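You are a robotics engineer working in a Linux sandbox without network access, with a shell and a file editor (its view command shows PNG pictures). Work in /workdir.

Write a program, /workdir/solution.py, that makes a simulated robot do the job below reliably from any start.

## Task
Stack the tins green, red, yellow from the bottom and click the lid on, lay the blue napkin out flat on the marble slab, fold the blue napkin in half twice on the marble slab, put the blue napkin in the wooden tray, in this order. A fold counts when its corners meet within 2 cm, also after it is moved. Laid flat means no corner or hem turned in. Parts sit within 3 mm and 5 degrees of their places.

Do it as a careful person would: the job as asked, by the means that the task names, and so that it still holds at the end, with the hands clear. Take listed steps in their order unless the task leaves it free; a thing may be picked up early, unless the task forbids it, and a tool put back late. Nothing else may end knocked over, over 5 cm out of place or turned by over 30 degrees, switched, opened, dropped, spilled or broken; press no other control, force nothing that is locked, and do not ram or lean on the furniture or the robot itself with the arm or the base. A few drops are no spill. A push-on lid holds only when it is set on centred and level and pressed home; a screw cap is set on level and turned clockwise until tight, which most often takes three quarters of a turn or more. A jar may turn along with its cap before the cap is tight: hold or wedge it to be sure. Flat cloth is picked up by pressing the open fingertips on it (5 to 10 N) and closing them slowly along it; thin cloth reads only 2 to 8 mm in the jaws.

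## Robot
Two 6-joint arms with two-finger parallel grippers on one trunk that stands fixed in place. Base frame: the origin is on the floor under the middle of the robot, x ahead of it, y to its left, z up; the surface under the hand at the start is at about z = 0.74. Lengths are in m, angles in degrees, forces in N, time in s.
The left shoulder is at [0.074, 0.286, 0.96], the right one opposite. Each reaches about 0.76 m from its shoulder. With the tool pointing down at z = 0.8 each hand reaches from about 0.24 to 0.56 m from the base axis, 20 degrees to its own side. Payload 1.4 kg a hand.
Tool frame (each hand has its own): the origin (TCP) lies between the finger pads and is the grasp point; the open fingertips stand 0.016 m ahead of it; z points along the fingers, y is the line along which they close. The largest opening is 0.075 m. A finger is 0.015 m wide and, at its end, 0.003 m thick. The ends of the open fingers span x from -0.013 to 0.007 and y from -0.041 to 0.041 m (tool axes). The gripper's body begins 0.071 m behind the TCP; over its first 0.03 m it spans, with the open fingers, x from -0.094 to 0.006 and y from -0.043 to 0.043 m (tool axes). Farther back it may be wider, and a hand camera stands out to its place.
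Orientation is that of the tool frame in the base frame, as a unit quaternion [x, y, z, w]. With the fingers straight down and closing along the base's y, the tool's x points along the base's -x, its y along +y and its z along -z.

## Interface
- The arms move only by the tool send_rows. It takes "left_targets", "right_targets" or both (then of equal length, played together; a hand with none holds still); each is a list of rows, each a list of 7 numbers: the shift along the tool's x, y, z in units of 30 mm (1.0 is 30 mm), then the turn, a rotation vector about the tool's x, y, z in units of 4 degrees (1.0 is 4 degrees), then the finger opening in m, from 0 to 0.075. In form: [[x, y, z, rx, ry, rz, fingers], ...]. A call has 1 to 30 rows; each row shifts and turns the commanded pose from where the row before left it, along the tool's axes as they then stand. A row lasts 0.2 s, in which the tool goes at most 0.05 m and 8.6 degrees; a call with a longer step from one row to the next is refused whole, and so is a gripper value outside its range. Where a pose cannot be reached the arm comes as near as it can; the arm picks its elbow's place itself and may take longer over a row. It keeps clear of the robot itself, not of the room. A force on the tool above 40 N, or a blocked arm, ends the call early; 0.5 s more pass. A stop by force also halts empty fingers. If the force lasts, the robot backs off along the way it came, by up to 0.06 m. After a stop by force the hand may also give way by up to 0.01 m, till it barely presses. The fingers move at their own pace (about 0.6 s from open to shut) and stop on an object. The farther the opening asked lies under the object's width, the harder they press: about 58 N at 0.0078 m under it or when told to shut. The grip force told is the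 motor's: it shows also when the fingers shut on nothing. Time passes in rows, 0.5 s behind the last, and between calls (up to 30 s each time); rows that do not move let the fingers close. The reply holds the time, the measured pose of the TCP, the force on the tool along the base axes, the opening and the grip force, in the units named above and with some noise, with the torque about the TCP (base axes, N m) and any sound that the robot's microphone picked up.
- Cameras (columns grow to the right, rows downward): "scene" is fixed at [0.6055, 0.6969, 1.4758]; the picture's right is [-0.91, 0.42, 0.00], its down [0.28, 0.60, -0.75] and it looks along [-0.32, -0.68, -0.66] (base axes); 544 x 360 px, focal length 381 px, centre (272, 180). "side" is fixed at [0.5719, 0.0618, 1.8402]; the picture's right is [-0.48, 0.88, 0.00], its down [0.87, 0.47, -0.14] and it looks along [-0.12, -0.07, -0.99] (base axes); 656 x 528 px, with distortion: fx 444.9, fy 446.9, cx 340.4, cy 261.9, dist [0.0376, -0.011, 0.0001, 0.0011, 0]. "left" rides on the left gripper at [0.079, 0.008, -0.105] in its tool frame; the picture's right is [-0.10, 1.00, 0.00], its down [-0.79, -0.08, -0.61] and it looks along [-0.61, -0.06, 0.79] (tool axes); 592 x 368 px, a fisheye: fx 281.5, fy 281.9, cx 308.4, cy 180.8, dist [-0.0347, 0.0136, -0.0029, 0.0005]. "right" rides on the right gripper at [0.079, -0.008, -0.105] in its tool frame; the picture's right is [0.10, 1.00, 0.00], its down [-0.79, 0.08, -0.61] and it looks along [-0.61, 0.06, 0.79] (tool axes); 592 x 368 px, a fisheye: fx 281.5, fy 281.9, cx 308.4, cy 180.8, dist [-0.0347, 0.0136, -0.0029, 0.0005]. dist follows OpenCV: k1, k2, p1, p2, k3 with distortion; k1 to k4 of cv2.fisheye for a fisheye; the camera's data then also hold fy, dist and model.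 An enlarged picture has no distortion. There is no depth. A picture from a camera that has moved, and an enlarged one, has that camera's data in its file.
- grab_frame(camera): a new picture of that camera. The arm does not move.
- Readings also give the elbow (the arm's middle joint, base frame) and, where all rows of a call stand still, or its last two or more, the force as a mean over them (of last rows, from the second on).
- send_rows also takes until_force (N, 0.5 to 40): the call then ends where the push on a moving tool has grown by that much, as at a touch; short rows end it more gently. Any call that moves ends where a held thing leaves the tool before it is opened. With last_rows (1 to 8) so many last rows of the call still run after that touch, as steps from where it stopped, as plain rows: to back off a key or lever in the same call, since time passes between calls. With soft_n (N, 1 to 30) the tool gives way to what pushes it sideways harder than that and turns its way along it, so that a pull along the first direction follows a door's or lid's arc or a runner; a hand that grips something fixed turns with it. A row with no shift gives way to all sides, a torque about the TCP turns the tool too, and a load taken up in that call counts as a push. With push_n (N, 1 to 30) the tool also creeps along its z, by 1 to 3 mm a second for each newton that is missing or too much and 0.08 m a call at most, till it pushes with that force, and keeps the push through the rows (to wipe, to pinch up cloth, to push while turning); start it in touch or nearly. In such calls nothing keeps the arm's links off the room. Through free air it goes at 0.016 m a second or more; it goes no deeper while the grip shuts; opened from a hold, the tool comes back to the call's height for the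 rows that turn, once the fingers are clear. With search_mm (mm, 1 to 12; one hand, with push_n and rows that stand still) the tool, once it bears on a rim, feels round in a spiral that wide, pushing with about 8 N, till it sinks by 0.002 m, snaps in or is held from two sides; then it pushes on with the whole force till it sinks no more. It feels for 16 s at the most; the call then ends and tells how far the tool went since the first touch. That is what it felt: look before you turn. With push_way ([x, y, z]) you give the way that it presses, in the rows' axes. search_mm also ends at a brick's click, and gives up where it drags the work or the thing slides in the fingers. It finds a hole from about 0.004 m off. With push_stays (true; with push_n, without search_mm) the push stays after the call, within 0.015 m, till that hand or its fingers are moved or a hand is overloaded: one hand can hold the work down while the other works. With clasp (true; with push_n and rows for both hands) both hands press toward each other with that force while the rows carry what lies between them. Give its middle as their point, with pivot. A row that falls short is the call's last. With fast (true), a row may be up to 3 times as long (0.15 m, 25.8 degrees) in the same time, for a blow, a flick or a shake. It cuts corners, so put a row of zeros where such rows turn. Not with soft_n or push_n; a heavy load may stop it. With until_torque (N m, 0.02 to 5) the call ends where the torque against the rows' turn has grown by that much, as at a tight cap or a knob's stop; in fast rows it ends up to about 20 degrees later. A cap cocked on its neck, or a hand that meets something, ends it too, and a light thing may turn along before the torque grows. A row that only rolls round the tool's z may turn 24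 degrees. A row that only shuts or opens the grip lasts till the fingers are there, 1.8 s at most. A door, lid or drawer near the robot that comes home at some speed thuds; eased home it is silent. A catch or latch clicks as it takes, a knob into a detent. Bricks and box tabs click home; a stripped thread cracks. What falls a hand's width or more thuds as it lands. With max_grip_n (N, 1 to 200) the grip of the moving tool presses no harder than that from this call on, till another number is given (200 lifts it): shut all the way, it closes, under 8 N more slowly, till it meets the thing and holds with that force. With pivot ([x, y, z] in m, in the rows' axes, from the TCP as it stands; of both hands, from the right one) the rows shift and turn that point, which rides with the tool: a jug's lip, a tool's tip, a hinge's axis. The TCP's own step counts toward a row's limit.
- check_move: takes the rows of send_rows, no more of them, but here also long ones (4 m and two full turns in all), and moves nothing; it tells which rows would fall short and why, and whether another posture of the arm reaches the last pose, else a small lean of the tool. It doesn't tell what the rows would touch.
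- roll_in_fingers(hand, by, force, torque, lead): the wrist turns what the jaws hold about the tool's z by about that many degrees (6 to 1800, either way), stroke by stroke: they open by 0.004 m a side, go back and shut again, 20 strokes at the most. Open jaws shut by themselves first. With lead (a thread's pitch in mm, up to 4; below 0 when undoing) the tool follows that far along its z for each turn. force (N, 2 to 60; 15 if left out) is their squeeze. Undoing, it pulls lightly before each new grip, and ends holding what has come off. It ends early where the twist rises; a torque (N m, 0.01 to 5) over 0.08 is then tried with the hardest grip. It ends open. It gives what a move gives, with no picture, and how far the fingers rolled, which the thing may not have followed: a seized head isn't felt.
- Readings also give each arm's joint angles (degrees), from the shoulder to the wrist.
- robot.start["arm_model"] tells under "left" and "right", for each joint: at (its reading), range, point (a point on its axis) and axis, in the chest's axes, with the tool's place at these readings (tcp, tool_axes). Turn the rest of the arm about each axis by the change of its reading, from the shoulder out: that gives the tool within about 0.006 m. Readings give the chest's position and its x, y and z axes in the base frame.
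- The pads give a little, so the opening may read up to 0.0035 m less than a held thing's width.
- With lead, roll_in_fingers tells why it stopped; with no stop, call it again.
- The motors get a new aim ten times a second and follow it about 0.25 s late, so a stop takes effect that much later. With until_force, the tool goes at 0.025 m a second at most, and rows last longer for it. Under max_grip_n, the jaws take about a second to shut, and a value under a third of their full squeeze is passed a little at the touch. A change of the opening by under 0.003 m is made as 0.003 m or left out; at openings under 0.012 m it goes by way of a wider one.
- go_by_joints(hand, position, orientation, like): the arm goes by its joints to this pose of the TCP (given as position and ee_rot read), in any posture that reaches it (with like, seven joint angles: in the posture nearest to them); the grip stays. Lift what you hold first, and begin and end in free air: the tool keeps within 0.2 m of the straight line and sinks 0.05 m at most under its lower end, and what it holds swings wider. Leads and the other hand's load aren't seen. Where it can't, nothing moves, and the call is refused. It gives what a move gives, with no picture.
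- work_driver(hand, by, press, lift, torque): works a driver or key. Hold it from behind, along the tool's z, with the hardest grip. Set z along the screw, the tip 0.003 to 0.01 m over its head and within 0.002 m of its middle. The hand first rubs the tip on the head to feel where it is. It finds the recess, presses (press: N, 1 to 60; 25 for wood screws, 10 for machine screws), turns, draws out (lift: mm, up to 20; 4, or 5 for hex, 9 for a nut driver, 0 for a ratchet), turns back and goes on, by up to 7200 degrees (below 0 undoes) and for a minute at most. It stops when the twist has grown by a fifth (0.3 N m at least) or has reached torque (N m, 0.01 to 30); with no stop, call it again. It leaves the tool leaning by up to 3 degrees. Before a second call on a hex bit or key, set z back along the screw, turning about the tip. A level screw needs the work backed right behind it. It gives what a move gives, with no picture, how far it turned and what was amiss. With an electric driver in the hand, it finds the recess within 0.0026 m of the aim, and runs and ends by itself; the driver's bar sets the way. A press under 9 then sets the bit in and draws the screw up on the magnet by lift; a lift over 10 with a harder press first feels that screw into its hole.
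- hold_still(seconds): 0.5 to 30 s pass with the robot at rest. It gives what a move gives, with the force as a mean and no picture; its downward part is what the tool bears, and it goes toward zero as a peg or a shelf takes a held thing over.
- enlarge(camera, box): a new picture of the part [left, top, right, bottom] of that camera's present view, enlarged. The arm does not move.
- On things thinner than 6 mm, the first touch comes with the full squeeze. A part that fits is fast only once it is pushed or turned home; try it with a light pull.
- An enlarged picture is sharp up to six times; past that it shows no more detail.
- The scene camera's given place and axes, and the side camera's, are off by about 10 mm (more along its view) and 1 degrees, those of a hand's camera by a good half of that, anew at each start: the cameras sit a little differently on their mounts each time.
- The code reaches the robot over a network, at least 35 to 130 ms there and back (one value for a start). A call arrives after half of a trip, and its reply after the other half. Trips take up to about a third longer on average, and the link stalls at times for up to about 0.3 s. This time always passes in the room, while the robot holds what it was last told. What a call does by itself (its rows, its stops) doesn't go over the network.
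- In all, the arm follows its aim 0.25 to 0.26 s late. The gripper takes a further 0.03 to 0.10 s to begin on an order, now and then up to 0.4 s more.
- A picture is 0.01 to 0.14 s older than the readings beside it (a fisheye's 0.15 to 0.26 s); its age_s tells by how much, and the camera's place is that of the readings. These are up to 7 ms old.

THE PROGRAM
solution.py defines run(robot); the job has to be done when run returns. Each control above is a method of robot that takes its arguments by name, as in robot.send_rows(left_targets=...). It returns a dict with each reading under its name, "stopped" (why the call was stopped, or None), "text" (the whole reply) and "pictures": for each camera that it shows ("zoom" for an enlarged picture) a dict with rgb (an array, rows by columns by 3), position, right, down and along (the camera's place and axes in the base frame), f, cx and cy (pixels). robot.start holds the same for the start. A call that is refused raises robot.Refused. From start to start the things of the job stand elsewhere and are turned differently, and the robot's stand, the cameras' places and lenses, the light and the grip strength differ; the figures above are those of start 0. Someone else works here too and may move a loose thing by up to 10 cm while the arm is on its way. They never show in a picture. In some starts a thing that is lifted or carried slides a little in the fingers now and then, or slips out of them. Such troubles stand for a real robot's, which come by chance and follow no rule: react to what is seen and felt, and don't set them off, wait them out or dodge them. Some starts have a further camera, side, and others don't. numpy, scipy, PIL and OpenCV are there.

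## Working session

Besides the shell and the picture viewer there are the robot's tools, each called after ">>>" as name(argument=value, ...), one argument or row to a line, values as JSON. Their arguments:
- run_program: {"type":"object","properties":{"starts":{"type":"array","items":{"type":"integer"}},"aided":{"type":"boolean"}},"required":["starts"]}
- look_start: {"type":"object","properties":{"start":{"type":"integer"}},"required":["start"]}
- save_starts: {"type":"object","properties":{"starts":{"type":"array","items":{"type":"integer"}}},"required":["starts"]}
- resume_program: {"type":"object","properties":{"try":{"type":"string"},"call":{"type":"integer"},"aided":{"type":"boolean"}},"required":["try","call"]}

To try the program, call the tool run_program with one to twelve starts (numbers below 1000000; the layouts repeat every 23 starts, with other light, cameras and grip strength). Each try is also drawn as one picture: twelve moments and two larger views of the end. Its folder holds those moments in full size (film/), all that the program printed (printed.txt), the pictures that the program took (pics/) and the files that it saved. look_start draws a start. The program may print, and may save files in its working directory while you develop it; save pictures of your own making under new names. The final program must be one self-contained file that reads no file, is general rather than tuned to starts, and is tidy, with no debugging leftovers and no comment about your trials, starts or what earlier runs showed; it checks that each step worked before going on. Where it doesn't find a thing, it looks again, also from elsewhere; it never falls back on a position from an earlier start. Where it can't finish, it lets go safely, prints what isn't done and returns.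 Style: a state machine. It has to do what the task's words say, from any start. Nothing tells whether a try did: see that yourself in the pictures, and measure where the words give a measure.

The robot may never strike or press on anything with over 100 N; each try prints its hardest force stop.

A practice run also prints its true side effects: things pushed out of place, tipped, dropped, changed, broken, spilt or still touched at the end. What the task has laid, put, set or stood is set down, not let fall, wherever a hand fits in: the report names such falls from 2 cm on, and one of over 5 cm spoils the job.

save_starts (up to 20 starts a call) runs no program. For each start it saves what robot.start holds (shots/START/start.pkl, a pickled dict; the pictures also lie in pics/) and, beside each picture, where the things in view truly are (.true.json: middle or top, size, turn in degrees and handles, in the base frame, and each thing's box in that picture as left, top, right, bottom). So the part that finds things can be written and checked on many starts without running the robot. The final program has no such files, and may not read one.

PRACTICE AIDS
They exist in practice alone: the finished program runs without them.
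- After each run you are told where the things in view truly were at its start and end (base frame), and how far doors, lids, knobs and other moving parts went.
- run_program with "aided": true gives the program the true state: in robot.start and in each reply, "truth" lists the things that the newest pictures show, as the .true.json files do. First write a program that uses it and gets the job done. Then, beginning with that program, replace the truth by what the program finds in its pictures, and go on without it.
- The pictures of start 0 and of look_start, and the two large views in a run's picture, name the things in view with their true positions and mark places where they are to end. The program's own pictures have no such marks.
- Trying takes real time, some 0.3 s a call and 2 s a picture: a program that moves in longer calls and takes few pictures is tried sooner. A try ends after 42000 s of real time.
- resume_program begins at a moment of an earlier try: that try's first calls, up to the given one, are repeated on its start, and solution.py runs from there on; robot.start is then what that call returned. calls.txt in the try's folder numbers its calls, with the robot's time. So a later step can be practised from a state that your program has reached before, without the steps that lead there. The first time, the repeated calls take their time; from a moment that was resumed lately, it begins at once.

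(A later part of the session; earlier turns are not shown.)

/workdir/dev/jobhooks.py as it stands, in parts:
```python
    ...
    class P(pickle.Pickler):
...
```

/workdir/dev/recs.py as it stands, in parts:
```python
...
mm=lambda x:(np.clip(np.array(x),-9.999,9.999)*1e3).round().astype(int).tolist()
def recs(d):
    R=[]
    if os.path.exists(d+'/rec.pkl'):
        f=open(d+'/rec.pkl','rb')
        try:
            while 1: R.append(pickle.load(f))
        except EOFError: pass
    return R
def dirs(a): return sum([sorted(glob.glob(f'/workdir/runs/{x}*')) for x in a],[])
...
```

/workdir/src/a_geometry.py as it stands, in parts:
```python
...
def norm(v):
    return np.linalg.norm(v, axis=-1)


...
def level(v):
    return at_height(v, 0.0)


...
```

```bash
cd /workdir && cat src/d_tiffin.py src/b2_tiffin.py; sed -n 1,45p src/a_geometry.py
```

```text
# ---------------------------------------------------------------- handling the tiffin

PARTS = ("green", "red", "yellow", "lid")


class Tiffin:
    """The tins and the lid: where they are, how far the stack has got, and how they are moved."""

    def __init__(self, rig):
        self.rig = rig
        self.places = {}
        self.stack = [PARTS[0]]
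        self.carrier, self.load, self.grip, self.origin = None, None, None, None

    @property
    def next(self):
        return (*PARTS, None)[len(self.stack)]

    @staticmethod
    def own_height(name):
        return LID_HEIGHT if name == "lid" else RIM_HEIGHT

    def resting(self, name, spot):
        """Where a part's rim is if the part, or the stack that it tops, stands at a spot."""
        tiers = self.stack.index(name) if name in self.stack else 0
        return self.rig.on_surface(spot) + (self.own_height(name) + tiers * TIN_PITCH) * UP

    def seat(self, name):
        """Where the rim of the next part belongs."""
        return self.places[self.stack[-1]] + (LID_PITCH if name == "lid" else TIN_PITCH) * UP

    def record(self, name, place):
        self.places[name] = place
        self.rig.posts[name] = (place + 0.004 * UP, LID_RADIUS)
        if name == "lid":
            self.rig.posts["knob"] = (place + KNOB_HEIGHT * UP, 0.013)

    def forget(self, name):
        self.places.pop(name, None)
        for post in (name, "knob") if name == "lid" else (name,):
            self.rig.posts.pop(post, None)

    # ------------------------------------------------------------ finding

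    def spot(self, view, name, around):
        """Looks for a part in a view and records where it is."""
        guesses = [self.resting(name, place) for place in part_candidates(view, name, self.resting(name, around))]
        fits = [fit_part(view, name, pose(np.eye(3), guess), 0.016, (0.002, 0.02)) for guess in guesses]
        if name == self.next and self.stack[-1] in self.places:
            fits.append(fit_tilted(view, name, pose(np.eye(3), self.seat(name)), 0.016, (0.002, 0.02)))
        fits = [(rim, found) for rim, found in fits if found > 0.4 and is_part(view, name, rim)]
        if fits:
            self.record(name, max(fits, key=lambda fit: fit[1])[0][:3, 3])
        return bool(fits)

    def survey(self):
        """Finds the top of the stack and the loose parts: where they were last seen, then all round the slab."""
        rig, missing = self.rig, list(PARTS[len(self.stack) - 1:])
        zones = [(name, self.places[name]) for name in missing if name in self.places]
        zones += [(None, rig.slab.centre + [x, y, 0]) for x, far in ((-0.1, 0.3), (-0.05, 0.15), (-0.1, 0.42), (0.03, 0.33))
                  for y in (far, -far)]
        for sought, zone in zones:
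            if missing and sought in missing + [None]:
                arm = rig.nearer(zone)
                rig.rest(rig.other(arm))
                view = rig.go_look(arm, disc(zone, 0.19), steepness=0.8)
                missing = [name for name in missing if not self.spot(view, name, zone)]
                if self.next not in missing and self.stack[-1] in missing and self.is_on_stack(self.next):
                    missing.remove(self.stack[-1])
        if missing:
            raise Setback("not in sight: " + ", ".join(missing))

    def is_on_stack(self, name):
        return self.stack[-1] in self.places and norm(self.places[name] - self.seat(name)) < 0.025

    def refind(self, arm, name):
        """Measures a part from close by, where it is expected; returns the frame of its rim."""
        view = self.rig.look(arm, ring(self.places[name], 0.075))
        rim, found = fit_tilted(view, name, pose(np.eye(3), self.places[name]), 0.02, (0.004, 0.06))
        if found < 0.35 or not is_part(view, name, rim):
            raise Setback(f"the {name} part is not where it was")
        self.record(name, rim[:3, 3])
        return rim

    # ------------------------------------------------------------ planning

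    def holds(self, arm, name, grip, place, opening=0.04):
        """Hand poses all round a part's axis that hold it at a place, and their costs."""
        yaws = np.radians(np.arange(-100, 101, 10))
        poses = pose(yawed(arm.outward(place) + yaws), place) @ inverse(grip)
        own = [post for post, (top, _) in self.rig.posts.items() if post == name or norm(level(top - place)) < 0.03]
        costs = sum(self.rig.strain(arm, shifted(poses, lift * UP), opening, own) for lift in (0, 0.045))
        return poses, costs + 0.3 * yaws ** 2

    def best_hold(self, arm, name, grip, place):
        poses, costs = self.holds(arm, name, grip, place)
        return poses[costs.argmin()], costs.min()

    def best_grip(self, arm, name, start, goal):
        """The part's pose in the hand that suits both ends of a way best, and its cost."""
        bites = [[0, 0, KNOB_HEIGHT - 0.012]] if name == "lid" else [[0, side * RIM_RADIUS, -0.014] for side in (-1, 1)]
        options = []
        for bite, tilt in itertools.product(bites, np.radians([-20, -10, 0, 10, 20, 30])):
            grip = shifted(inverse(hand_pose(bite, 0.0, tilt)), [-0.003, 0, 0])
            cost = sum(self.best_hold(arm, name, grip, place)[1] for place in (start, goal))
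            options.append((grip, cost + 2 * (tilt - 0.17) ** 2))
        return min(options, key=lambda option: option[1])

    def plan(self, name):
        """The arm, grip and goal for a part's next trip: onto the stack, or to where the other arm can take over."""
        rig, start, seat = self.rig, self.places[name], self.seat(name)
        builder = rig.nearer(seat)
        for arm in rig.arms:
            rig.rest(arm)
        grip, cost = self.best_grip(builder, name, start, seat)
        trips = [(cost - 1.5, builder, grip, seat)]
        if cost > 1.5:
            helper = rig.other(builder)
            spots = [self.resting(name, spot) for spot in Plan([0.35, 0, 0], 0.12, 0.02).points.reshape(-1, 3)]
            spots += list(Plan(self.resting(name, rig.slab.centre), 0.12, 0.04).points.reshape(-1, 3))
            spots = [spot for spot in spots if rig.slab.beyond(spot) < -0.06 and self.is_free(name, spot, 0.12)]
            for spot in sorted(spots, key=lambda spot: max(arm.distance(spot) for arm in rig.arms))[:12:4]:
                grip, cost = self.best_grip(helper, name, start, spot)
                trips.append((cost + self.best_grip(builder, name, spot, seat)[1], helper, grip, spot))
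        cost, *trip = min(trips, key=lambda trip: trip[0])
        if np.isinf(cost):
            raise Setback(f"the {name} part is out of reach")
        return trip

    def is_free(self, name, spot, room):
        return all(norm(level(spot - place)) > room for other, place in self.places.items() if other != name)

    # ------------------------------------------------------------ moving a part

    def pick_up(self, arm, name, grip):
        rig = self.rig
        hold = self.best_hold(arm, name, grip, self.places[name])[0]
        rig.travel(arm, shifted(hold, 0.06 * UP), 0.046 if name == "lid" else 0.03)
        upright = (hold @ grip)[:3, :3]
        for lift in (0.04, 0.025):
            rig.go(arm, shifted(hold, lift * (hold @ grip)[:3, 2]))
            rim = self.refind(arm, name)
            tilt = norm(rim[:2, 2])
            hold = pose(turn_onto(UP, rim[:3, 2]) @ upright if tilt > 0.07 else upright, rim[:3, 3]) @ inverse(grip)
        rig.go(arm, hold, 0.012)
        rig.settle({arm: hold}, 0.0012)
        rig.set_jaws({arm: 0.0})
        self.carrier, self.load, self.grip, self.origin = arm, name, grip, self.places[name]
        self.forget(name)
        rig.go(arm, shifted(hold, (0.018 + 0.07 * tilt) * UP), 0.008)
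        self.check_grip()

    def check_grip(self):
        """Measures how the carried part sits in the hand; returns the view."""
        arm, name = self.carrier, self.load
        view = self.rig.look(arm, ring(self.held[:3, 3], 0.07))
        rim, found = fit_tilted(view, name, self.held, 0.012, (0.004, 0.12))
        if found < 0.35 or gap(rim, self.held)[0] > 0.015:
            raise Setback(f"the {name} part does not sit in the hand")
        self.grip = inverse(arm.pose) @ rim
        return view

    @property
    def held(self):
        return self.carrier.pose @ self.grip

    def hand_for(self, place, yaw=None):
        """The hand pose that holds the carried part level at a place."""
        return pose(yawed(bearing(self.held[:3, 0]) if yaw is None else yaw), place) @ inverse(self.grip)

    def carry(self, goal):
        """Takes the part to just over a goal, low above whatever it passes."""
        rig, arm, name = self.rig, self.carrier, self.load
        ends = np.array([self.held[:3, 3], goal])
        way = arm.chain.foot + np.linspace(*arm.distance(ends), 25)[:, None] * heading(np.linspace(*arm.outward(ends), 25))
        floor = np.where(rig.slab.beyond(way) < 0.06, rig.slab.centre[2], rig.table)
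        for top, radius in (post for other, post in rig.posts.items() if other != "mast"):
            floor = np.where(norm(level(way - top)) < radius + 0.06, np.maximum(floor, top[2]), floor)
        way[:, 2] = (floor - 1.5 * norm(level(way[:, None] - way))).max(1) + self.own_height(name) + 0.016
        options = self.hand_for(way[:, None], bearing(self.held[:3, 0]) + np.radians(np.arange(-180, 180, 3)))
        route, cost = rig.cheapest_route(arm, options, 0.1 * rig.strain(arm, options, arm.opening), arm.pose)
        if np.isinf(cost):
            raise Setback(f"no free way for the {name} part")
        rig.follow({arm: route}, 0.025)

    def aim_at_stack(self):
        """Brings the carried part over the stack's top, both seen in the same pictures."""
        rig, arm, base = self.rig, self.carrier, self.stack[-1]
        for doubt in (0.015, 0.005):
            rig.settle({arm: self.hand_for(self.seat(self.load) + 0.022 * UP)}, 0.0015)
            rim, found = fit_part(self.check_grip(), base, pose(np.eye(3), self.places[base]), doubt, (0.001, 0.003))
            if found < 0.16:
                raise Setback("the stack is not where it was")
            self.record(base, rim[:3, 3])

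    def lower(self, goal):
        """Lowers the carried part, level and in small checked steps, till it rests at the goal."""
        rig, arm, yaw = self.rig, self.carrier, bearing(self.held[:3, 0])
        rig.settle({arm: self.hand_for(goal + 0.011 * UP, yaw)}, 0.001, 3)
        self.check_grip()
        for lift, tries in ((0.009, 5), (0.006, 3), (0.003, 2), (-0.002, 1)):
            rig.settle({arm: self.hand_for(goal + lift * UP, yaw)}, 0.0008, tries)

    def press_home(self):
        """Presses the part onto the stack: a tin lightly, the lid till it snaps in."""
        rig, arm = self.rig, self.carrier
        relaxed = arm.aim
        rig.press({arm: -4 * UP})
        for _ in range(10):
            if self.load == "lid" and not self.has_snapped() and norm(arm.force) < 33:
                rig.press({arm: -4 * UP})
        rig.swing({arm: relaxed}, 0.015)

    def has_snapped(self):
        return "snap" in self.rig.sounds or "click" in self.rig.sounds

    def let_go(self):
        rig, arm = self.rig, self.carrier
        self.carrier = None
        rig.set_jaws({arm: arm.opening + 0.024})
        rig.go(arm, shifted(arm.pose, 0.04 * UP), 0.012)

    def put_back(self):
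        """Sets a part that is still in the hand down where it came from, or else where it is."""
        if self.carrier is None:
            return
        try:
            if self.carrier.opening > 0.0015:
                try:
                    if norm(level(self.held[:3, 3] - self.origin)) > 0.02:
                        self.carry(self.origin)
                except Setback:
                    self.origin = self.resting(self.load, self.held[:3, 3])
                self.rig.go(self.carrier, self.hand_for(self.origin), 0.008)
        finally:
            self.record(self.load, self.held[:3, 3])
            self.let_go()

    def move_next(self):
        """Takes the next part one trip further, and counts it to the stack if it is then seated there."""
        name = self.next
        arm, grip, goal = self.plan(name)
        onto_stack = np.allclose(goal, self.seat(name))
        if onto_stack and not self.is_on_stack(name):
            self.check_stack(arm)
        self.pick_up(arm, name, grip)
        self.carry(self.seat(name) if onto_stack else goal)
        if onto_stack:
            self.aim_at_stack()
            goal, self.rig.sounds = self.seat(name), ""
        self.lower(goal)
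        if onto_stack:
            self.press_home()
        self.record(name, goal)
        if name == "lid" and onto_stack and self.has_snapped():
            self.stack.append(name)
        self.let_go()
        rim = self.refind(arm, name)
        if name != "lid" and onto_stack and norm(rim[:2, 2]) < 0.04 and rim[2, 3] < goal[2] + 0.004:
            self.stack.append(name)

    def check_stack(self, arm):
        """Measures the stack's top from close by."""
        base = self.stack[-1]
        grip = inverse(hand_pose(0.04 * UP, 0.0, 0.2))
        self.rig.travel(arm, self.best_hold(arm, base, grip, self.places[base])[0])
        self.refind(arm, base)


# ---------------------------------------------------------------- seeing the tiffin

def wall_colours(rgb):
    """Which pixels have the colour of each tin's wall."""
    red, green, blue = np.moveaxis(rgb + 1, -1, 0)
    return {"green": (green > 1.02 * red) & (green > 1.15 * blue),
            "red": (green < 0.42 * red) & (red > 50),
            "yellow": (blue < 0.29 * red) & (green > 0.56 * red) & (green < 0.95 * red) & (red > 70)}


def edge_strength(rgb):
    """How sharply the colour changes along scans; changes of hue count more than those of light."""
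    logs = np.log(rgb + 12)
    return 5 * norm(ndimage.gaussian_filter1d(logs - 0.6 * logs.mean(-1, keepdims=True), 1.5, axis=1, order=1))


def greyness(rgb):
    return np.clip(2.5 - np.ptp(np.log(rgb + 12), axis=-1) / 0.35, 0, 1) * ~wall_colours(rgb)["green"]


def steel_edge_response(rgb):
    """How well each place on outward scans fits the outer edge of something grey."""
    return edge_strength(rgb) * np.roll(greyness(rgb), 4, 1)


def bead_response(rgb):
    """How well each place on outward scans fits the middle of a tin's steel bead, whose inner side mirrors the wall."""
    half = round(BEAD_RADIUS / SCAN_STEP)
    return np.roll(steel_edge_response(rgb), -half, 1) * np.roll(0.6 + 0.4 * np.tanh(2 * edge_strength(rgb)), half, 1)


def consensus(effects, wanted, weights, spread, tolerance):
    """The values, within about spread, with which effects @ values meets the weightiest set of wanted numbers."""
    scaled = effects * spread
    products = (scaled[:, :, None] * scaled[:, None]).reshape(len(wanted), len(spread) ** 2)
    trust = np.random.default_rng(0).random((400, len(wanted))) * weights.sum() < 6 * weights
    for width in tolerance * np.array([3, 2, 1, 1]):
        normal = (trust @ products).reshape(-1, len(spread), len(spread)) + 2 * tolerance ** 2 * np.eye(len(spread))
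        trials = np.linalg.solve(normal, ((trust * wanted) @ scaled)[..., None])[..., 0]
        trust = weights * np.exp(-0.5 * ((trials @ scaled.T - wanted) / width) ** 2)
    return spread * trials[np.argmax(trust.sum(1) - norm(trials) ** 2)]


def fit_circle(view, guess, radius, response, doubt, loose):
    """Fits a circle that lies within doubt of the origin of a frame; returns its frame and the share of it found.

    loose gives how far the circle may be off in height (m) and in tilt (radians).
    """
    spokes = ring(0, 1.0, 120)
    offsets = np.arange(-doubt - 0.008, doubt + 0.008, SCAN_STEP)

    def scan(frame):
        across = unit(np.cross(np.cross(UP, spokes), apply(inverse(frame), view.eye) - radius * spokes))
        points = apply(frame, radius * spokes[:, None] + offsets[:, None] * across[:, None])
        shown = ndimage.minimum_filter1d(view.shows(points), 17, axis=1)
        return across, np.sqrt(np.tanh(response(view.sample(points))) * shown)

    across, scores = scan(guess)
    shifts = Plan(np.zeros(3), doubt, 0.0007).points.reshape(-1, 3)
    shifts = shifts[norm(shifts) <= doubt]
    along = shifts @ spokes.T
    crossings = (along + np.sqrt(radius ** 2 - norm(shifts)[:, None] ** 2 + along ** 2) - radius) * np.sum(across * spokes, 1)
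    votes = ndimage.gaussian_filter1d(scores, 2 + 500 * loose[0], axis=1)
    values = np.r_[shifts[votes[np.arange(len(spokes)), np.searchsorted(offsets, crossings)].sum(1).argmax()], 0, 0]
    for window in (0.003 + 0.06 * loose[1], 0.003):
        across, scores = scan(guess @ small_pose(np.r_[values, 0]))
        peaks = (scores == ndimage.maximum_filter1d(scores, 13, axis=1)) & (scores > 0.26) & (np.abs(offsets) < window)
        rows, columns = np.nonzero(peaks)
        effects = np.c_[across, np.cross(radius * spokes, across)[:, :2]][rows]
        wanted = offsets[columns] + effects @ values
        values = consensus(effects, wanted, scores[peaks], np.array([0.03, 0.03, loose[0], loose[1], loose[1]]), 0.0004)
    return guess @ small_pose(np.r_[values, 0]), np.sum(np.abs(effects @ values - wanted) < 0.0005) / len(spokes)


def fit_part(view, name, guess, doubt=0.012, loose=(0.001, 0.005)):
    """Fits a tin's rim or the lid's edge."""
    if name == "lid":
        return fit_circle(view, guess, LID_RADIUS, steel_edge_response, doubt, loose)
    return fit_circle(view, guess, RIM_RADIUS, bead_response, doubt, loose)


def fit_tilted(view, name, guess, doubt, loose):
    """Fits a part that is most likely as level as guessed, but may be far from it."""
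    rim, found = fit_part(view, name, guess, doubt, loose)
    if found > 0.45:
        return rim, found
    fits = [fit_part(view, name, fit_part(view, name, start, 0.02, (0.008, 0.25))[0], 0.005, (0.004, 0.12)) for start in (rim, guess)]
    best = max(fits, key=lambda fit: fit[1])
    return best if best[1] > found + 0.1 or found < 0.35 else (rim, found)


def ring_mean(image, plan, inner, outer):
    distance = norm(Plan(np.zeros(3), np.ceil(outer / plan.cell) * plan.cell, plan.cell).points)
    kernel = (distance >= inner) & (distance <= outer)
    return cv2.filter2D(image.astype(np.float32), -1, kernel / kernel.sum())


def part_candidates(view, name, around):
    """Up to three places on the level of around where a part's rim may have its middle, the likeliest first."""
    plan = Plan(around + (KNOB_HEIGHT - 0.005 if name == "lid" else -0.01) * UP, 0.4, 0.002)
    rgb, shown = view.sample(plan.points), view.shows(plan.points)
    if name == "lid":
        grey = shown & (rgb.min(-1) > 0.55 * rgb.max(-1))
        light = np.log(rgb.mean(-1) + 12)
        knob = ring_mean(light, plan, 0.018, 0.04) - ring_mean(light, plan, 0, 0.01)
        score = (np.clip(knob / 0.6, 0, 1) * ring_mean(grey, plan, 0, 0.04) * ring_mean(shown, plan, 0, 0.016) ** 4
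                 * ring_mean(rgb.max(-1) > 70, plan, 0.05, 0.06) * ring_mean(rgb.max(-1) < 110, plan, 0, 0.01))
    else:
        score = 3 * ring_mean(wall_colours(rgb)[name] & shown, plan, RIM_RADIUS - 0.005, RIM_RADIUS + 0.002)
    for _ in range(3):
        if score.max() < 0.2:
            break
        place = plan.best(score)
        score[norm(plan.points - place) < 0.03] = 0
        yield at_height(place, around[2])


def is_part(view, name, rim):
    """Whether a circle with this frame has the part's dark knob or coloured wall."""
    if name == "lid":
        knob, dome = (view.sample(apply(rim, ring(z * UP, radius, 30))) for z, radius in ((0.013, 0.009), (0, 0.036)))
        return np.percentile(knob, 40) < 0.7 * np.median(dome) and np.median(dome[:, 2] - dome[:, 0]) < 12
    points = apply(rim, ring(-0.008 * UP, RIM_RADIUS, 90))
    votes = {colour: np.mean(match & view.shows(points)) for colour, match in wall_colours(view.sample(points)).items()}
    return votes[name] == max(votes.values()) > 0.1
"""Stacks and closes a tiffin, then spreads a napkin, folds it twice and puts it in the tray.

Everything is measured with the hand cameras. The marble slab serves as the target against
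which the arms are calibrated, and as the reference in every later picture.
"""
import collections
import contextlib
import functools
import itertools
from dataclasses import dataclass

import cv2
import numpy as np
from scipy import ndimage
from scipy.optimize import least_squares
from scipy.spatial.distance import cdist
from scipy.spatial.transform import Rotation

HANDS = ("left", "right")
AHEAD, LEFT, UP = np.eye(3)
FINGERS_DOWN = np.diag([-1.0, 1.0, -1.0])

TABLE_HEIGHT = 0.74
SLAB_SIDE, SLAB_THICKNESS = 0.37, 0.01
MARBLE_TINT = np.array([1.06, 1.0, 0.87])

# A tin is placed by the middle line of its bead, the lid by its outer edge.
RIM_RADIUS, RIM_HEIGHT, BEAD_RADIUS = 0.0428, 0.0445, 0.00175
LID_RADIUS, LID_HEIGHT, KNOB_HEIGHT = 0.045, 0.0065, 0.0215
TIN_PITCH, LID_PITCH = 0.04, 0.002
SCAN_STEP = 0.00025

NAPKIN_SIDE = 0.31
FIRST_FOLD, SECOND_FOLD = (0.011, 0.014), (0.008, 0.013)
CHECK_PITCH, STRIPE_WIDTH = NAPKIN_SIDE / 10, 0.008
TRAY_SIDE, TRAY_WALL, TRAY_FLOOR, TRAY_HEIGHT = 0.215, 0.005, 0.005, 0.022

JAW_OPEN = 0.075
TIP_AHEAD = 0.016
JOINT_STIFFNESS = np.array([75.0, 75.0, 75.0, 10.0, 10.0, 10.0])


class Setback(Exception):
    """A step did not work out; the job may look again and retry."""
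```

```bash
cd /workdir && cat dev/recs.py && cat dev/lib.py && ls runs | cut -c1-3 | uniq -c | tail -15 && cat dev/hooks.py | head -120
```

```text
from lib import *
import re
mm=lambda x:(np.clip(np.array(x),-9.999,9.999)*1e3).round().astype(int).tolist()
def recs(d):
    R=[]
    if os.path.exists(d+'/rec.pkl'):
        f=open(d+'/rec.pkl','rb')
        try:
            while 1: R.append(pickle.load(f))
        except EOFError: pass
    return R
def dirs(a): return sum([sorted(glob.glob(f'/workdir/runs/{x}*')) for x in a],[])
def tcs(x): sl=x['slab']; T=x['truth']; return sl.centre+(np.array(T['blue napkin']['own_corners'])-T['marble slab']['top'])@yawed(sl.yaw).T
import sys,glob,pickle,os
sys.path.insert(0,'/workdir/dev')
from mont import *
for _f in sorted(glob.glob('/workdir/src/*.py')): exec(compile(open(_f).read(),_f,'exec'))
np.set_printoptions(precision=4, suppress=True, linewidth=180)
def lv(f):
    d=pickle.load(open(f,'rb')); v=View.__new__(View); v.__dict__=d['view']; v.rgb=v.rgb.astype(np.float32); d['v']=v; v.__dict__.setdefault('glare',225)
    if 'slab' in d: d['slab']=Square(**d['slab'])
    return d
def rundir(r): return sorted(glob.glob(f'/workdir/runs/{r}')+glob.glob(f'/workdir/runs/{r}_*'))[0]
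def views(r,lo=0,hi=99999): return [lv(f) for f in sorted(glob.glob(rundir(r)+'/v/*.pkl')) if lo<=int(os.path.basename(f)[:4])<=hi]
def u8(a): return np.ascontiguousarray(np.clip(a,0,255).astype(np.uint8))
def ck(run,n=None):
    class U(pickle.Unpickler):
        def persistent_load(s,name): return globals()[name]
    fs=sorted(glob.glob(rundir(run)+'/ck/*.pkl'))
    return U(open(fs[-1] if n is None else f'{rundir(run)}/ck/{n:04d}.pkl','rb')).load()
import json
def things(s): 
    T={}
    for f in glob.glob(f'/workdir/shots/{s}/pics/*.true.json'): T.update({t['name']:t for t in json.load(open(f))['things']})
    return T
class FakeRobot:
    def __init__(s,n): s.start=load(n)
def fake(n):
    rig=Rig(FakeRobot(n)); T=things(n); rig.slab=Square(np.array(T['marble slab']['top']),0.0,SLAB_SIDE)
    g=np.array(T['green tiffin tin']['centre']); rig.posts['lid']=(at_height(g,0.871),0.045); rig.posts['knob']=(at_height(g,0.888),0.013)
    return rig,T
      1 211
      1 212
      1 213
      1 214
      1 215
      1 216
      1 217
      1 218
      1 219
      1 220
     12 221
      1 222
      1 223
     12 224
     12 225


# ================================================================ DEV HOOKS
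import pickle, time, os, traceback, copy
np.set_printoptions(precision=4, suppress=True, linewidth=180)
_lf = open('log.txt', 'a') if '/runs/' in os.getcwd() else None
class Spy:
    def __init__(s, robot, n=0):
        s._r=robot; s.n=n; s.start=robot.start; s.Refused=robot.Refused; s.truth={}; s.t=robot.start.get('time',0); s.see(robot.start); s.t0=time.time(); print(time.strftime('%H:%M:%S'),file=_lf)
    def see(s,r):
        for t in r.get('truth') or []: s.truth[t['name']]=t
        s.t=r.get('time',s.t); s.last=r
    def __getattr__(s, name):
        f=getattr(s._r,name)
        def call(**k):
            s.n+=1
            t1=time.time()
            try: r=f(**k)
            except s.Refused as e: log('  REFUSED',name,e); raise
            s.see(r); BUSY[name]+=time.time()-t1
            extra=[l for l in r['text'].splitlines() if not l.startswith(('time','left_','right_','chest','taken','stops so far')) and 'f, cx' not in l and 'joints allow' not in l]
            if extra or r['stopped']: log('  REPLY',name,r['stopped'],extra,r.get('left_joint angles'),r.get('right_joint angles'))
            return r
        return call
SPY=None; SHOTS=[]; BUSY=collections.Counter()
def log(*a): print(f'[{SPY.n} {SPY.t:.0f}s {time.time()-SPY.t0:.0f}r]' if SPY else '',*a,file=_lf,flush=True)
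def keep(view,tag='',**k):
    v=copy.copy(view); v.rgb=view.rgb.clip(0,255).astype(np.uint8)
    os.makedirs('v',exist_ok=True); pickle.dump(dict(view=v.__dict__,tag=tag,n=SPY.n,truth=copy.deepcopy(SPY.truth),**k),open(f'v/{SPY.n:04d}.pkl','wb'))
def _wrap(cls,name,after):
    f=getattr(cls,name)
    def g(self,*a,**k):
        r=f(self,*a,**k); after(self,r,*a,**k); return r
    setattr(cls,name,g)
_keep=lambda rig,v,arm,*a,**k: keep(v,arm.name,hand=arm.pose,opening=arm.opening,slab=rig.slab.__dict__)
_wrap(Rig,'snapshot',_keep); _wrap(Rig,'look',_keep)
_FIX={}
def fixed(cam,c,r,tag=''):
    if cam not in _FIX: _FIX[cam]=View(SPY.grab_frame(camera=cam)['pictures'][cam])
    v=_FIX[cam]; px=v.project(np.array(c)+r*np.r_[np.eye(3),-np.eye(3)])
    box=np.clip(np.r_[px.min(0),px.max(0)],0,np.r_[v.size,v.size]).round().astype(int).tolist()
    try: keep(View(SPY.enlarge(camera=cam,box=box)['pictures']['zoom']),cam+' '+str(tag))
    except SPY.Refused as e: log('refused',e)
def tru(n): return [t for k,t in SPY.truth.items() if n in k][0]
```

```bash
cd /workdir && cat dev/jobhooks.py dev/clothhooks.py; cat dev/t_laid.py
```

```text
def rel(a,b):
    try: return ((np.array(tru(a)['centre'])-tru(b)['centre'])*1e3).round(1),tru(a)['tilt']
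    except Exception: return ''
def _cg(t,v): h=t.held; log('  grip',t.load,(t.grip[:3,3]*1e3).round(1),'tilt',np.degrees(h[:2,2]).round(1),'open',t.carrier.opening)
_wrap(Tiffin,'check_grip',_cg)
_wrap(Tiffin,'plan',lambda t,r,n:log('PLAN',n,r[0].name,r[2]))
_wrap(Tiffin,'aim_at_stack',lambda t,r:log('  aimed',rel(t.load,t.stack[-1]),((t.held[:3,3]-t.places[t.stack[-1]])*1e3).round(1)))
_wrap(Tiffin,'refind',lambda t,r,a,n:log('  refind',n,r[:3,3],np.degrees(r[:2,2]).round(1)))
Job.report=lambda j,e:log('SETBACK',j.state,repr(e),[f.name for f in traceback.extract_tb(e.__traceback__) if f.name!='g'][1:])
def checkpoint(job):
    r=job.rig.robot; job.rig.robot=None; os.makedirs('ck',exist_ok=True)
    class P(pickle.Pickler):
        def persistent_id(s,o): return o.__name__ if isinstance(o,type) and globals().get(o.__name__) is o and o.__module__==Job.__module__ else None
    with open(f'ck/{SPY.n:04d}.pkl','wb') as f: P(f).dump((job,SPY.truth))
    job.rig.robot=r
def restore(robot,run,n):
    global SPY
    class U(pickle.Unpickler):
        def persistent_load(s,name): return globals()[name]
    job,truth=U(open(f'/workdir/runs/{run}/ck/{n:04d}.pkl','rb')).load()
    SPY=job.rig.robot=Spy(robot,n); SPY.truth={**truth,**SPY.truth}
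    return job
_wrap(Job,'step',lambda j,r:(log('STATE ->',j.state,'cpu',round(time.process_time()),{k[:4]:round(v) for k,v in BUSY.items()}),checkpoint(j)))
RESUME=None
def main(job): job.run()
def run(robot):
    global SPY
    if RESUME: job=restore(robot,*RESUME)
    else: SPY=Spy(robot); job=Job(SPY)
    try: main(job)
    except Exception: log(traceback.format_exc())
    log('END')
def quick(robot,run,n,base=0):
    job=restore(robot,run,n); SPY.n=base
    job.__dict__.setdefault('layings',1); job.__dict__.setdefault('draws',0); job.__dict__.setdefault('pulls',0); job.__dict__.setdefault('remedies',0); job.napkin.__dict__.pop('lane',None); job.rig.__dict__.setdefault('tray',getattr(job.napkin,'tray',None)); job.folds=job.folds or 0; job.napkin.__dict__.setdefault('spine',heading(2.6)); job.napkin.hands.misses=0; JOB[0]=job
    for a in job.rig.arms: a.read(robot.start); a.aim=a.angles; a.jaw=a.opening if a.opening>0.008 else 0.0; job.rig.relax(a)
    return job
def nap(tag=''):
    t=tru('blue napkin'); c=np.array(t['own_corners']); log('NAP',tag,(c*1e3).round().astype(int).tolist(),'open',t['lies_open'],'top',t['top_z'],'jaws',[round(SPY.last[h+'_opening']*1e3,1) for h in HANDS if h+'_opening' in SPY.last]); return c
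def desc(p): return f"yaw {np.degrees(bearing(-(turn_onto(p[:3, 2], -UP) @ p[:3, 0]))):.0f} z {p[:3,2].round(2)}"
def close_up(rig,arm,r=0.06): rig.snapshot(arm,ring(arm.tip,r))
def script(f,*ck):
    global run
    def run(robot):
        job=quick(robot,*ck)
        try: f(job,job.rig,ClothHands(job.rig))
        except Exception: log(traceback.format_exc())
        log('END')
LASTN={}
def _ci(c,r,plan,views): LASTN['views']=list(views)
_wrap(Cloth,'__init__',_ci)
def _dump():
    os.makedirs('n',exist_ok=True); pickle.dump(LASTN['d'],open(f"n/{LASTN['d']['n']:04d}.pkl",'wb'))
def _obs(n,r,centre,*a):
    c=n.cloth; im=np.zeros(c.plan.points.shape,np.uint8)
    for v in LASTN['views'][::-1]:
        s=v.shows(c.plan.points); im[s]=v.sample(c.plan.points).clip(0,255)[s]
    t=SPY.truth.get('blue napkin'); sl=n.rig.slab; tc=None
    if t: tc=sl.centre+(np.array(t['own_corners'])-SPY.truth['marble slab']['top'])@yawed(sl.yaw).T
    who=[f.name for f in traceback.extract_stack() if f.name not in('g','_obs')][-1]
    LASTN['d']=dict(n=SPY.n,who=who,im=cv2.imencode('.png',im)[1],centre=c.plan.points.mean((0,1)),c=c.centre,outline=c.outline,hem=c.near_hem(),true=tc,open=t and t['lies_open'],bites=[],slab=sl.__dict__); _dump()
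    log('  seen',who,len(LASTN['views']),'share',round(c.share,2),'hem',norm(np.diff(c.near_hem(),axis=0)).round(3),'open',t and t['lies_open'])
_wrap(Napkin,'observe',_obs)
_pinch=ClothHands.pinch
def _pn(h,bites,*a):
    if 'd' in LASTN: LASTN['d']['bites']+=[(b.edge,b.inward) for b in bites.values()]; _dump()
    try: _pinch(h,bites,*a)
    finally: log('  drawn',[(a.name,round(a.opening*1e3,1),mm(a.tip-b.middle),desc(a.pose)) for a,b in bites.items()])
ClothHands.pinch=_pn
_gather=ClothHands.gather
def _gn(h,bites,*a):
    try: return _gather(h,bites,*a)
    finally: log('  drawn',[(a.name,round(a.opening*1e3,1),mm(a.tip-b.middle),desc(a.pose)) for a,b in bites.items()])
ClothHands.gather=_gn
FILM=False
_follow=Rig.follow
def _fo(rig,routes,pace=0.03):
    r=np.array(list(routes.values())[0])
    if FILM and traceback.extract_stack()[-2].name=='carry' and r[:,2,3].max()>1.0:
        j=r[:,2,3].argmax()+1; _follow(rig,{a:q[:j] for a,q in routes.items()},pace)
        fixed('scene',np.mean([a.tip for a in routes],0)-0.16*UP,0.21,'hang'); routes={a:q[j:] for a,q in routes.items()}
    _follow(rig,routes,pace)
Rig.follow=_fo
Cloth.__getstate__=lambda c:{**c.__dict__,'views':[]}
Plan.__getstate__=lambda p:{**p.__dict__,'points':p.points.astype(np.float32)}
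def _shape(j,r,*a):
    c=j.napkin.cloth
    try:
        co=c.corners; sides=np.roll(co,-1,0)-co; m=lambda x:(np.array(x)*1e3).round().astype(int).tolist()
        s=['sides',m(norm(sides)),'cg',m(c.gaps(co)),'eg',m(c.gaps((co+np.linspace(0.1,.9,12)[:,None,None]*sides).reshape(-1,3)).max())]
        if 'blue napkin' in SPY.truth: tc=np.array(tru('blue napkin')['own_corners']); s+=['true',m(norm(np.roll(tc,-1,0)-tc)),m(norm(tc[:2]-tc[2:])),tru('blue napkin')['lies_open']]
        log('  SHAPE',j.state,'->',r,*s)
        if j.folds and 'blue napkin' in SPY.truth: nap()
    except Exception as e: log('  SHAPE',e)
_wrap(Job,'next_for_napkin',_shape)
def _mi(c,r,corner,legs,pale):
    e=''; f=find_top_corner(c.views,corner,legs,pale)
    if 'blue napkin' in SPY.truth: t=truec(JOB[0].rig); d=t-corner; d=d[norm(d)<0.07]; e=mm(d[np.argsort(-d[:,2])]@np.r_[legs,[UP]].T)
    log('  swatch',mm(r),f is not None and mm(legs@(f-corner)),'true',e); rec('mismatch',JOB[0].rig,corner=corner,legs=legs,pale=pale,found=f,est=c.corners)
_wrap(Cloth,'mismatch',_mi)
JOB=[None]
_step=Job.step
def _st(j): JOB[0]=j; _step(j)
Job.step=_st
LIMIT=2400
def _lim(j,r):
    if time.time()-SPY.t0>LIMIT and not j.folds: raise TimeoutError('dev limit')
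_wrap(Job,'step',_lim)
from recs import *
ims=[]
for d in dirs(sys.argv[1:]):
    for l in open(d+'/log.txt'):
        if 'NOTE laid' in l:
            n=int(l[1:].split()[0]); x=lv(f'{d}/v/{n:04d}.pkl'); v=x['v']; T=tcs(x); im=u8(v.rgb).copy()
            for p in T: cv2.circle(im,tuple(v.project(p[None])[0].astype(int).tolist()),5,(0,255,0) if p[2]-0.75<0.014 else (255,0,0),-1)
            im=cv2.resize(im,(400,300)); cv2.putText(im,f"{d.split('start')[1]}@{n} {x['tag']} eye{mm(v.eye-T[np.argmin(T[:,2])])}",(1,14),0,0.5,(255,255,0),1); ims.append(im)
save('v',montage(ims[:16],4))
```

```bash
cd /workdir/dev && cat > t_pk.py <<'E'
from recs import *
# every fold 2: pairs before, corners after (in the packet's own axes)
for d in dirs(sys.argv[1:]):
    R=recs(d); b=None; f1=None
    for r in R:
        if r['tag']=='after fold_once': f1=r
        if r['tag']=='before fold_twice': b=r
        if r['tag']=='after fold_twice' and b is not None:
            T=b['true']; near=np.argsort(T[:,1]+T[:,0])[:2]; far=[i for i in range(4) if i not in near]
            n0,n1=sorted(near,key=lambda i:T[i,2]); f3,f2=sorted(far,key=lambda i:T[i,2])
            if (n1-f2)%2==0: n0,n1=n1,n0
            A=r['true']; o=[n0,n1,f2,f3]; P=A[o]-A[f2]
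            print(d[-12:].split('/')[-1],r['n'],'est1',f1 and mm(f1['r']),'before 01',mm(norm(level(T[n0]-T[n1]))),'23',mm(norm(level(T[f2]-T[f3]))),'| after 0',mm(P[0]),'1',mm(P[1]),'3',mm(P[3]),'max',mm(cdist(A[:,:2],A[:,:2]).max()),mm(cdist(A,A).max()),'est',mm(r['r']))
E
python3 t_pk.py 20 21 22 2>&1 | tail -60
```

```text
217_start53 681 est1 7 before 01 9 23 5 | after 0 [-133, 79, 37] 1 [-7, -9, 14] 3 [6, 3, 0] max 158 163 est 6
219_start53 716 est1 None before 01 3 23 5 | after 0 [-4, -9, 9] 1 [-3, -17, 12] 3 [2, 2, 0] max 20 23 est 13
222_start53 679 est1 2 before 01 5 23 5 | after 0 [-8, 21, 16] 1 [-8, 13, 18] 3 [2, 5, 0] max 22 28 est 19
223_start53 684 est1 None before 01 5 23 5 | after 0 [-11, -4, 6] 1 [-10, -16, 9] 3 [1, 4, -2] max 23 25 est 30
224_start101 870 est1 3 before 01 6 23 5 | after 0 [7, -3, 10] 1 [15, 5, -1] 3 [-3, -4, -1] max 20 20 est 13
224_start101 1444 est1 4 before 01 4 23 2 | after 0 [8, 7, 4] 1 [9, 10, 2] 3 [1, 1, -1] max 13 14 est 9
224_start102 540 est1 4 before 01 4 23 6 | after 0 [-4, -8, 0] 1 [-12, -14, 2] 3 [-4, -4, 0] max 18 19 est 15
224_start102 1354 est1 7 before 01 12 23 7 | after 0 [5, 7, 6] 1 [18, 16, 9] 3 [8, 6, 1] max 24 26 est 17
224_start103 658 est1 1 before 01 14 23 5 | after 0 [2, -9, 13] 1 [-7, 5, 1] 3 [2, 3, 0] max 17 21 est 9999
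224_start103 948 est1 15 before 01 5 23 21 | after 0 [-14, -2, 1] 1 [-4, -15, 0] 3 [-6, -21, 2] max 22 22 est 17
224_start105 632 est1 1 before 01 2 23 6 | after 0 [3, -3, 3] 1 [-1, -5, 6] 3 [0, -1, 1] max 5 8 est 9
224_start108 907 est1 4 before 01 3 23 5 | after 0 [17, 8, 12] 1 [23, 14, 7] 3 [1, 4, 0] max 27 28 est 18
224_start108 1514 est1 3 before 01 4 23 6 | after 0 [12, 23, 10] 1 [18, 12, 1] 3 [4, 3, 0] max 26 28 est 16
224_start109 1627 est1 6 before 01 28 23 22 | after 0 [-8, -1, 12] 1 [-66, 151, -5] 3 [-10, 17, -12] max 165 165 est 9999
224_start110 706 est1 6 before 01 7 23 12 | after 0 [12, -1, 0] 1 [14, 0, 0] 3 [-5, 0, 0] max 19 19 est 18
224_start110 1410 est1 7 before 01 5 23 8 | after 0 [0, -16, 2] 1 [1, -15, 0] 3 [-1, -13, -1] max 16 16 est 17
224_start92 1391 est1 7 before 01 2 23 20 | after 0 [-4, -15, 8] 1 [-6, -9, 7] 3 [-16, 11, 1] max 29 29 est 12
224_start93 1032 est1 4 before 01 7 23 7 | after 0 [-4, 3, 2] 1 [10, 6, 1] 3 [5, 4, -3] max 14 14 est 37
224_start96 802 est1 3 before 01 6 23 52 | after 0 [7, -36, 12] 1 [-10, -43, 24] 3 [-3, -59, 1] max 59 59 est 9999
224_start97 1602 est1 4 before 01 12 23 6 | after 0 [9, -11, 6] 1 [8, -11, 2] 3 [3, 5, -2] max 17 19 est 16
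224_start99 766 est1 2 before 01 7 23 1 | after 0 [0, -6, 2] 1 [1, -13, 0] 3 [-1, 1, 0] max 14 14 est 31
225_start117 816 est1 1 before 01 12 23 7 | after 0 [-3, -4, 13] 1 [4, 2, 2] 3 [3, 5, -1] max 11 18 est 8
225_start117 1525 est1 4 before 01 5 23 7 | after 0 [-124, 113, 9] 1 [12, -3, -1] 3 [4, 0, -1] max 179 179 est 9999
225_start119 844 est1 2 before 01 25 23 7 | after 0 [-10, 8, 10] 1 [16, -3, 2] 3 [5, -2, -1] max 28 29 est 9999
225_start119 1346 est1 10 before 01 15 23 22 | after 0 [31, -9, 6] 1 [39, 8, 7] 3 [21, -8, -3] max 40 40 est 12
225_start123 1422 est1 8 before 01 6 23 8 | after 0 [-16, -4, 14] 1 [-20, -10, 1] 3 [-1, -9, -5] max 22 25 est 9999
225_start126 770 est1 4 before 01 7 23 9 | after 0 [21, 7, 6] 1 [-2, 5, 16] 3 [-1, -6, 1] max 26 26 est 9999
225_start127 538 est1 4 before 01 6 23 5 | after 0 [17, 12, 5] 1 [22, 3, 1] 3 [-1, -4, -1] max 24 25 est 11
225_start127 1110 est1 10 before 01 20 23 11 | after 0 [0, -1, 1] 1 [15, 18, -6] 3 [9, 5, 1] max 24 25 est 17
225_start129 926 est1 9 before 01 8 23 12 | after 0 [-10, -13, 7] 1 [-2, -8, 5] 3 [3, 11, 0] max 27 28 est 16
225_start133 807 est1 3 before 01 8 23 7 | after 0 [15, 4, 4] 1 [22, 0, 0] 3 [4, 6, 0] max 22 22 est 3
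225_start135 679 est1 4 before 01 11 23 46 | after 0 [8, -62, 3] 1 [-14, -57, 8] 3 [-6, -65, -1] max 65 65 est 16
```

```bash
cd /workdir/dev && python3 t_laid.py 225
```

```text
(no output)
```

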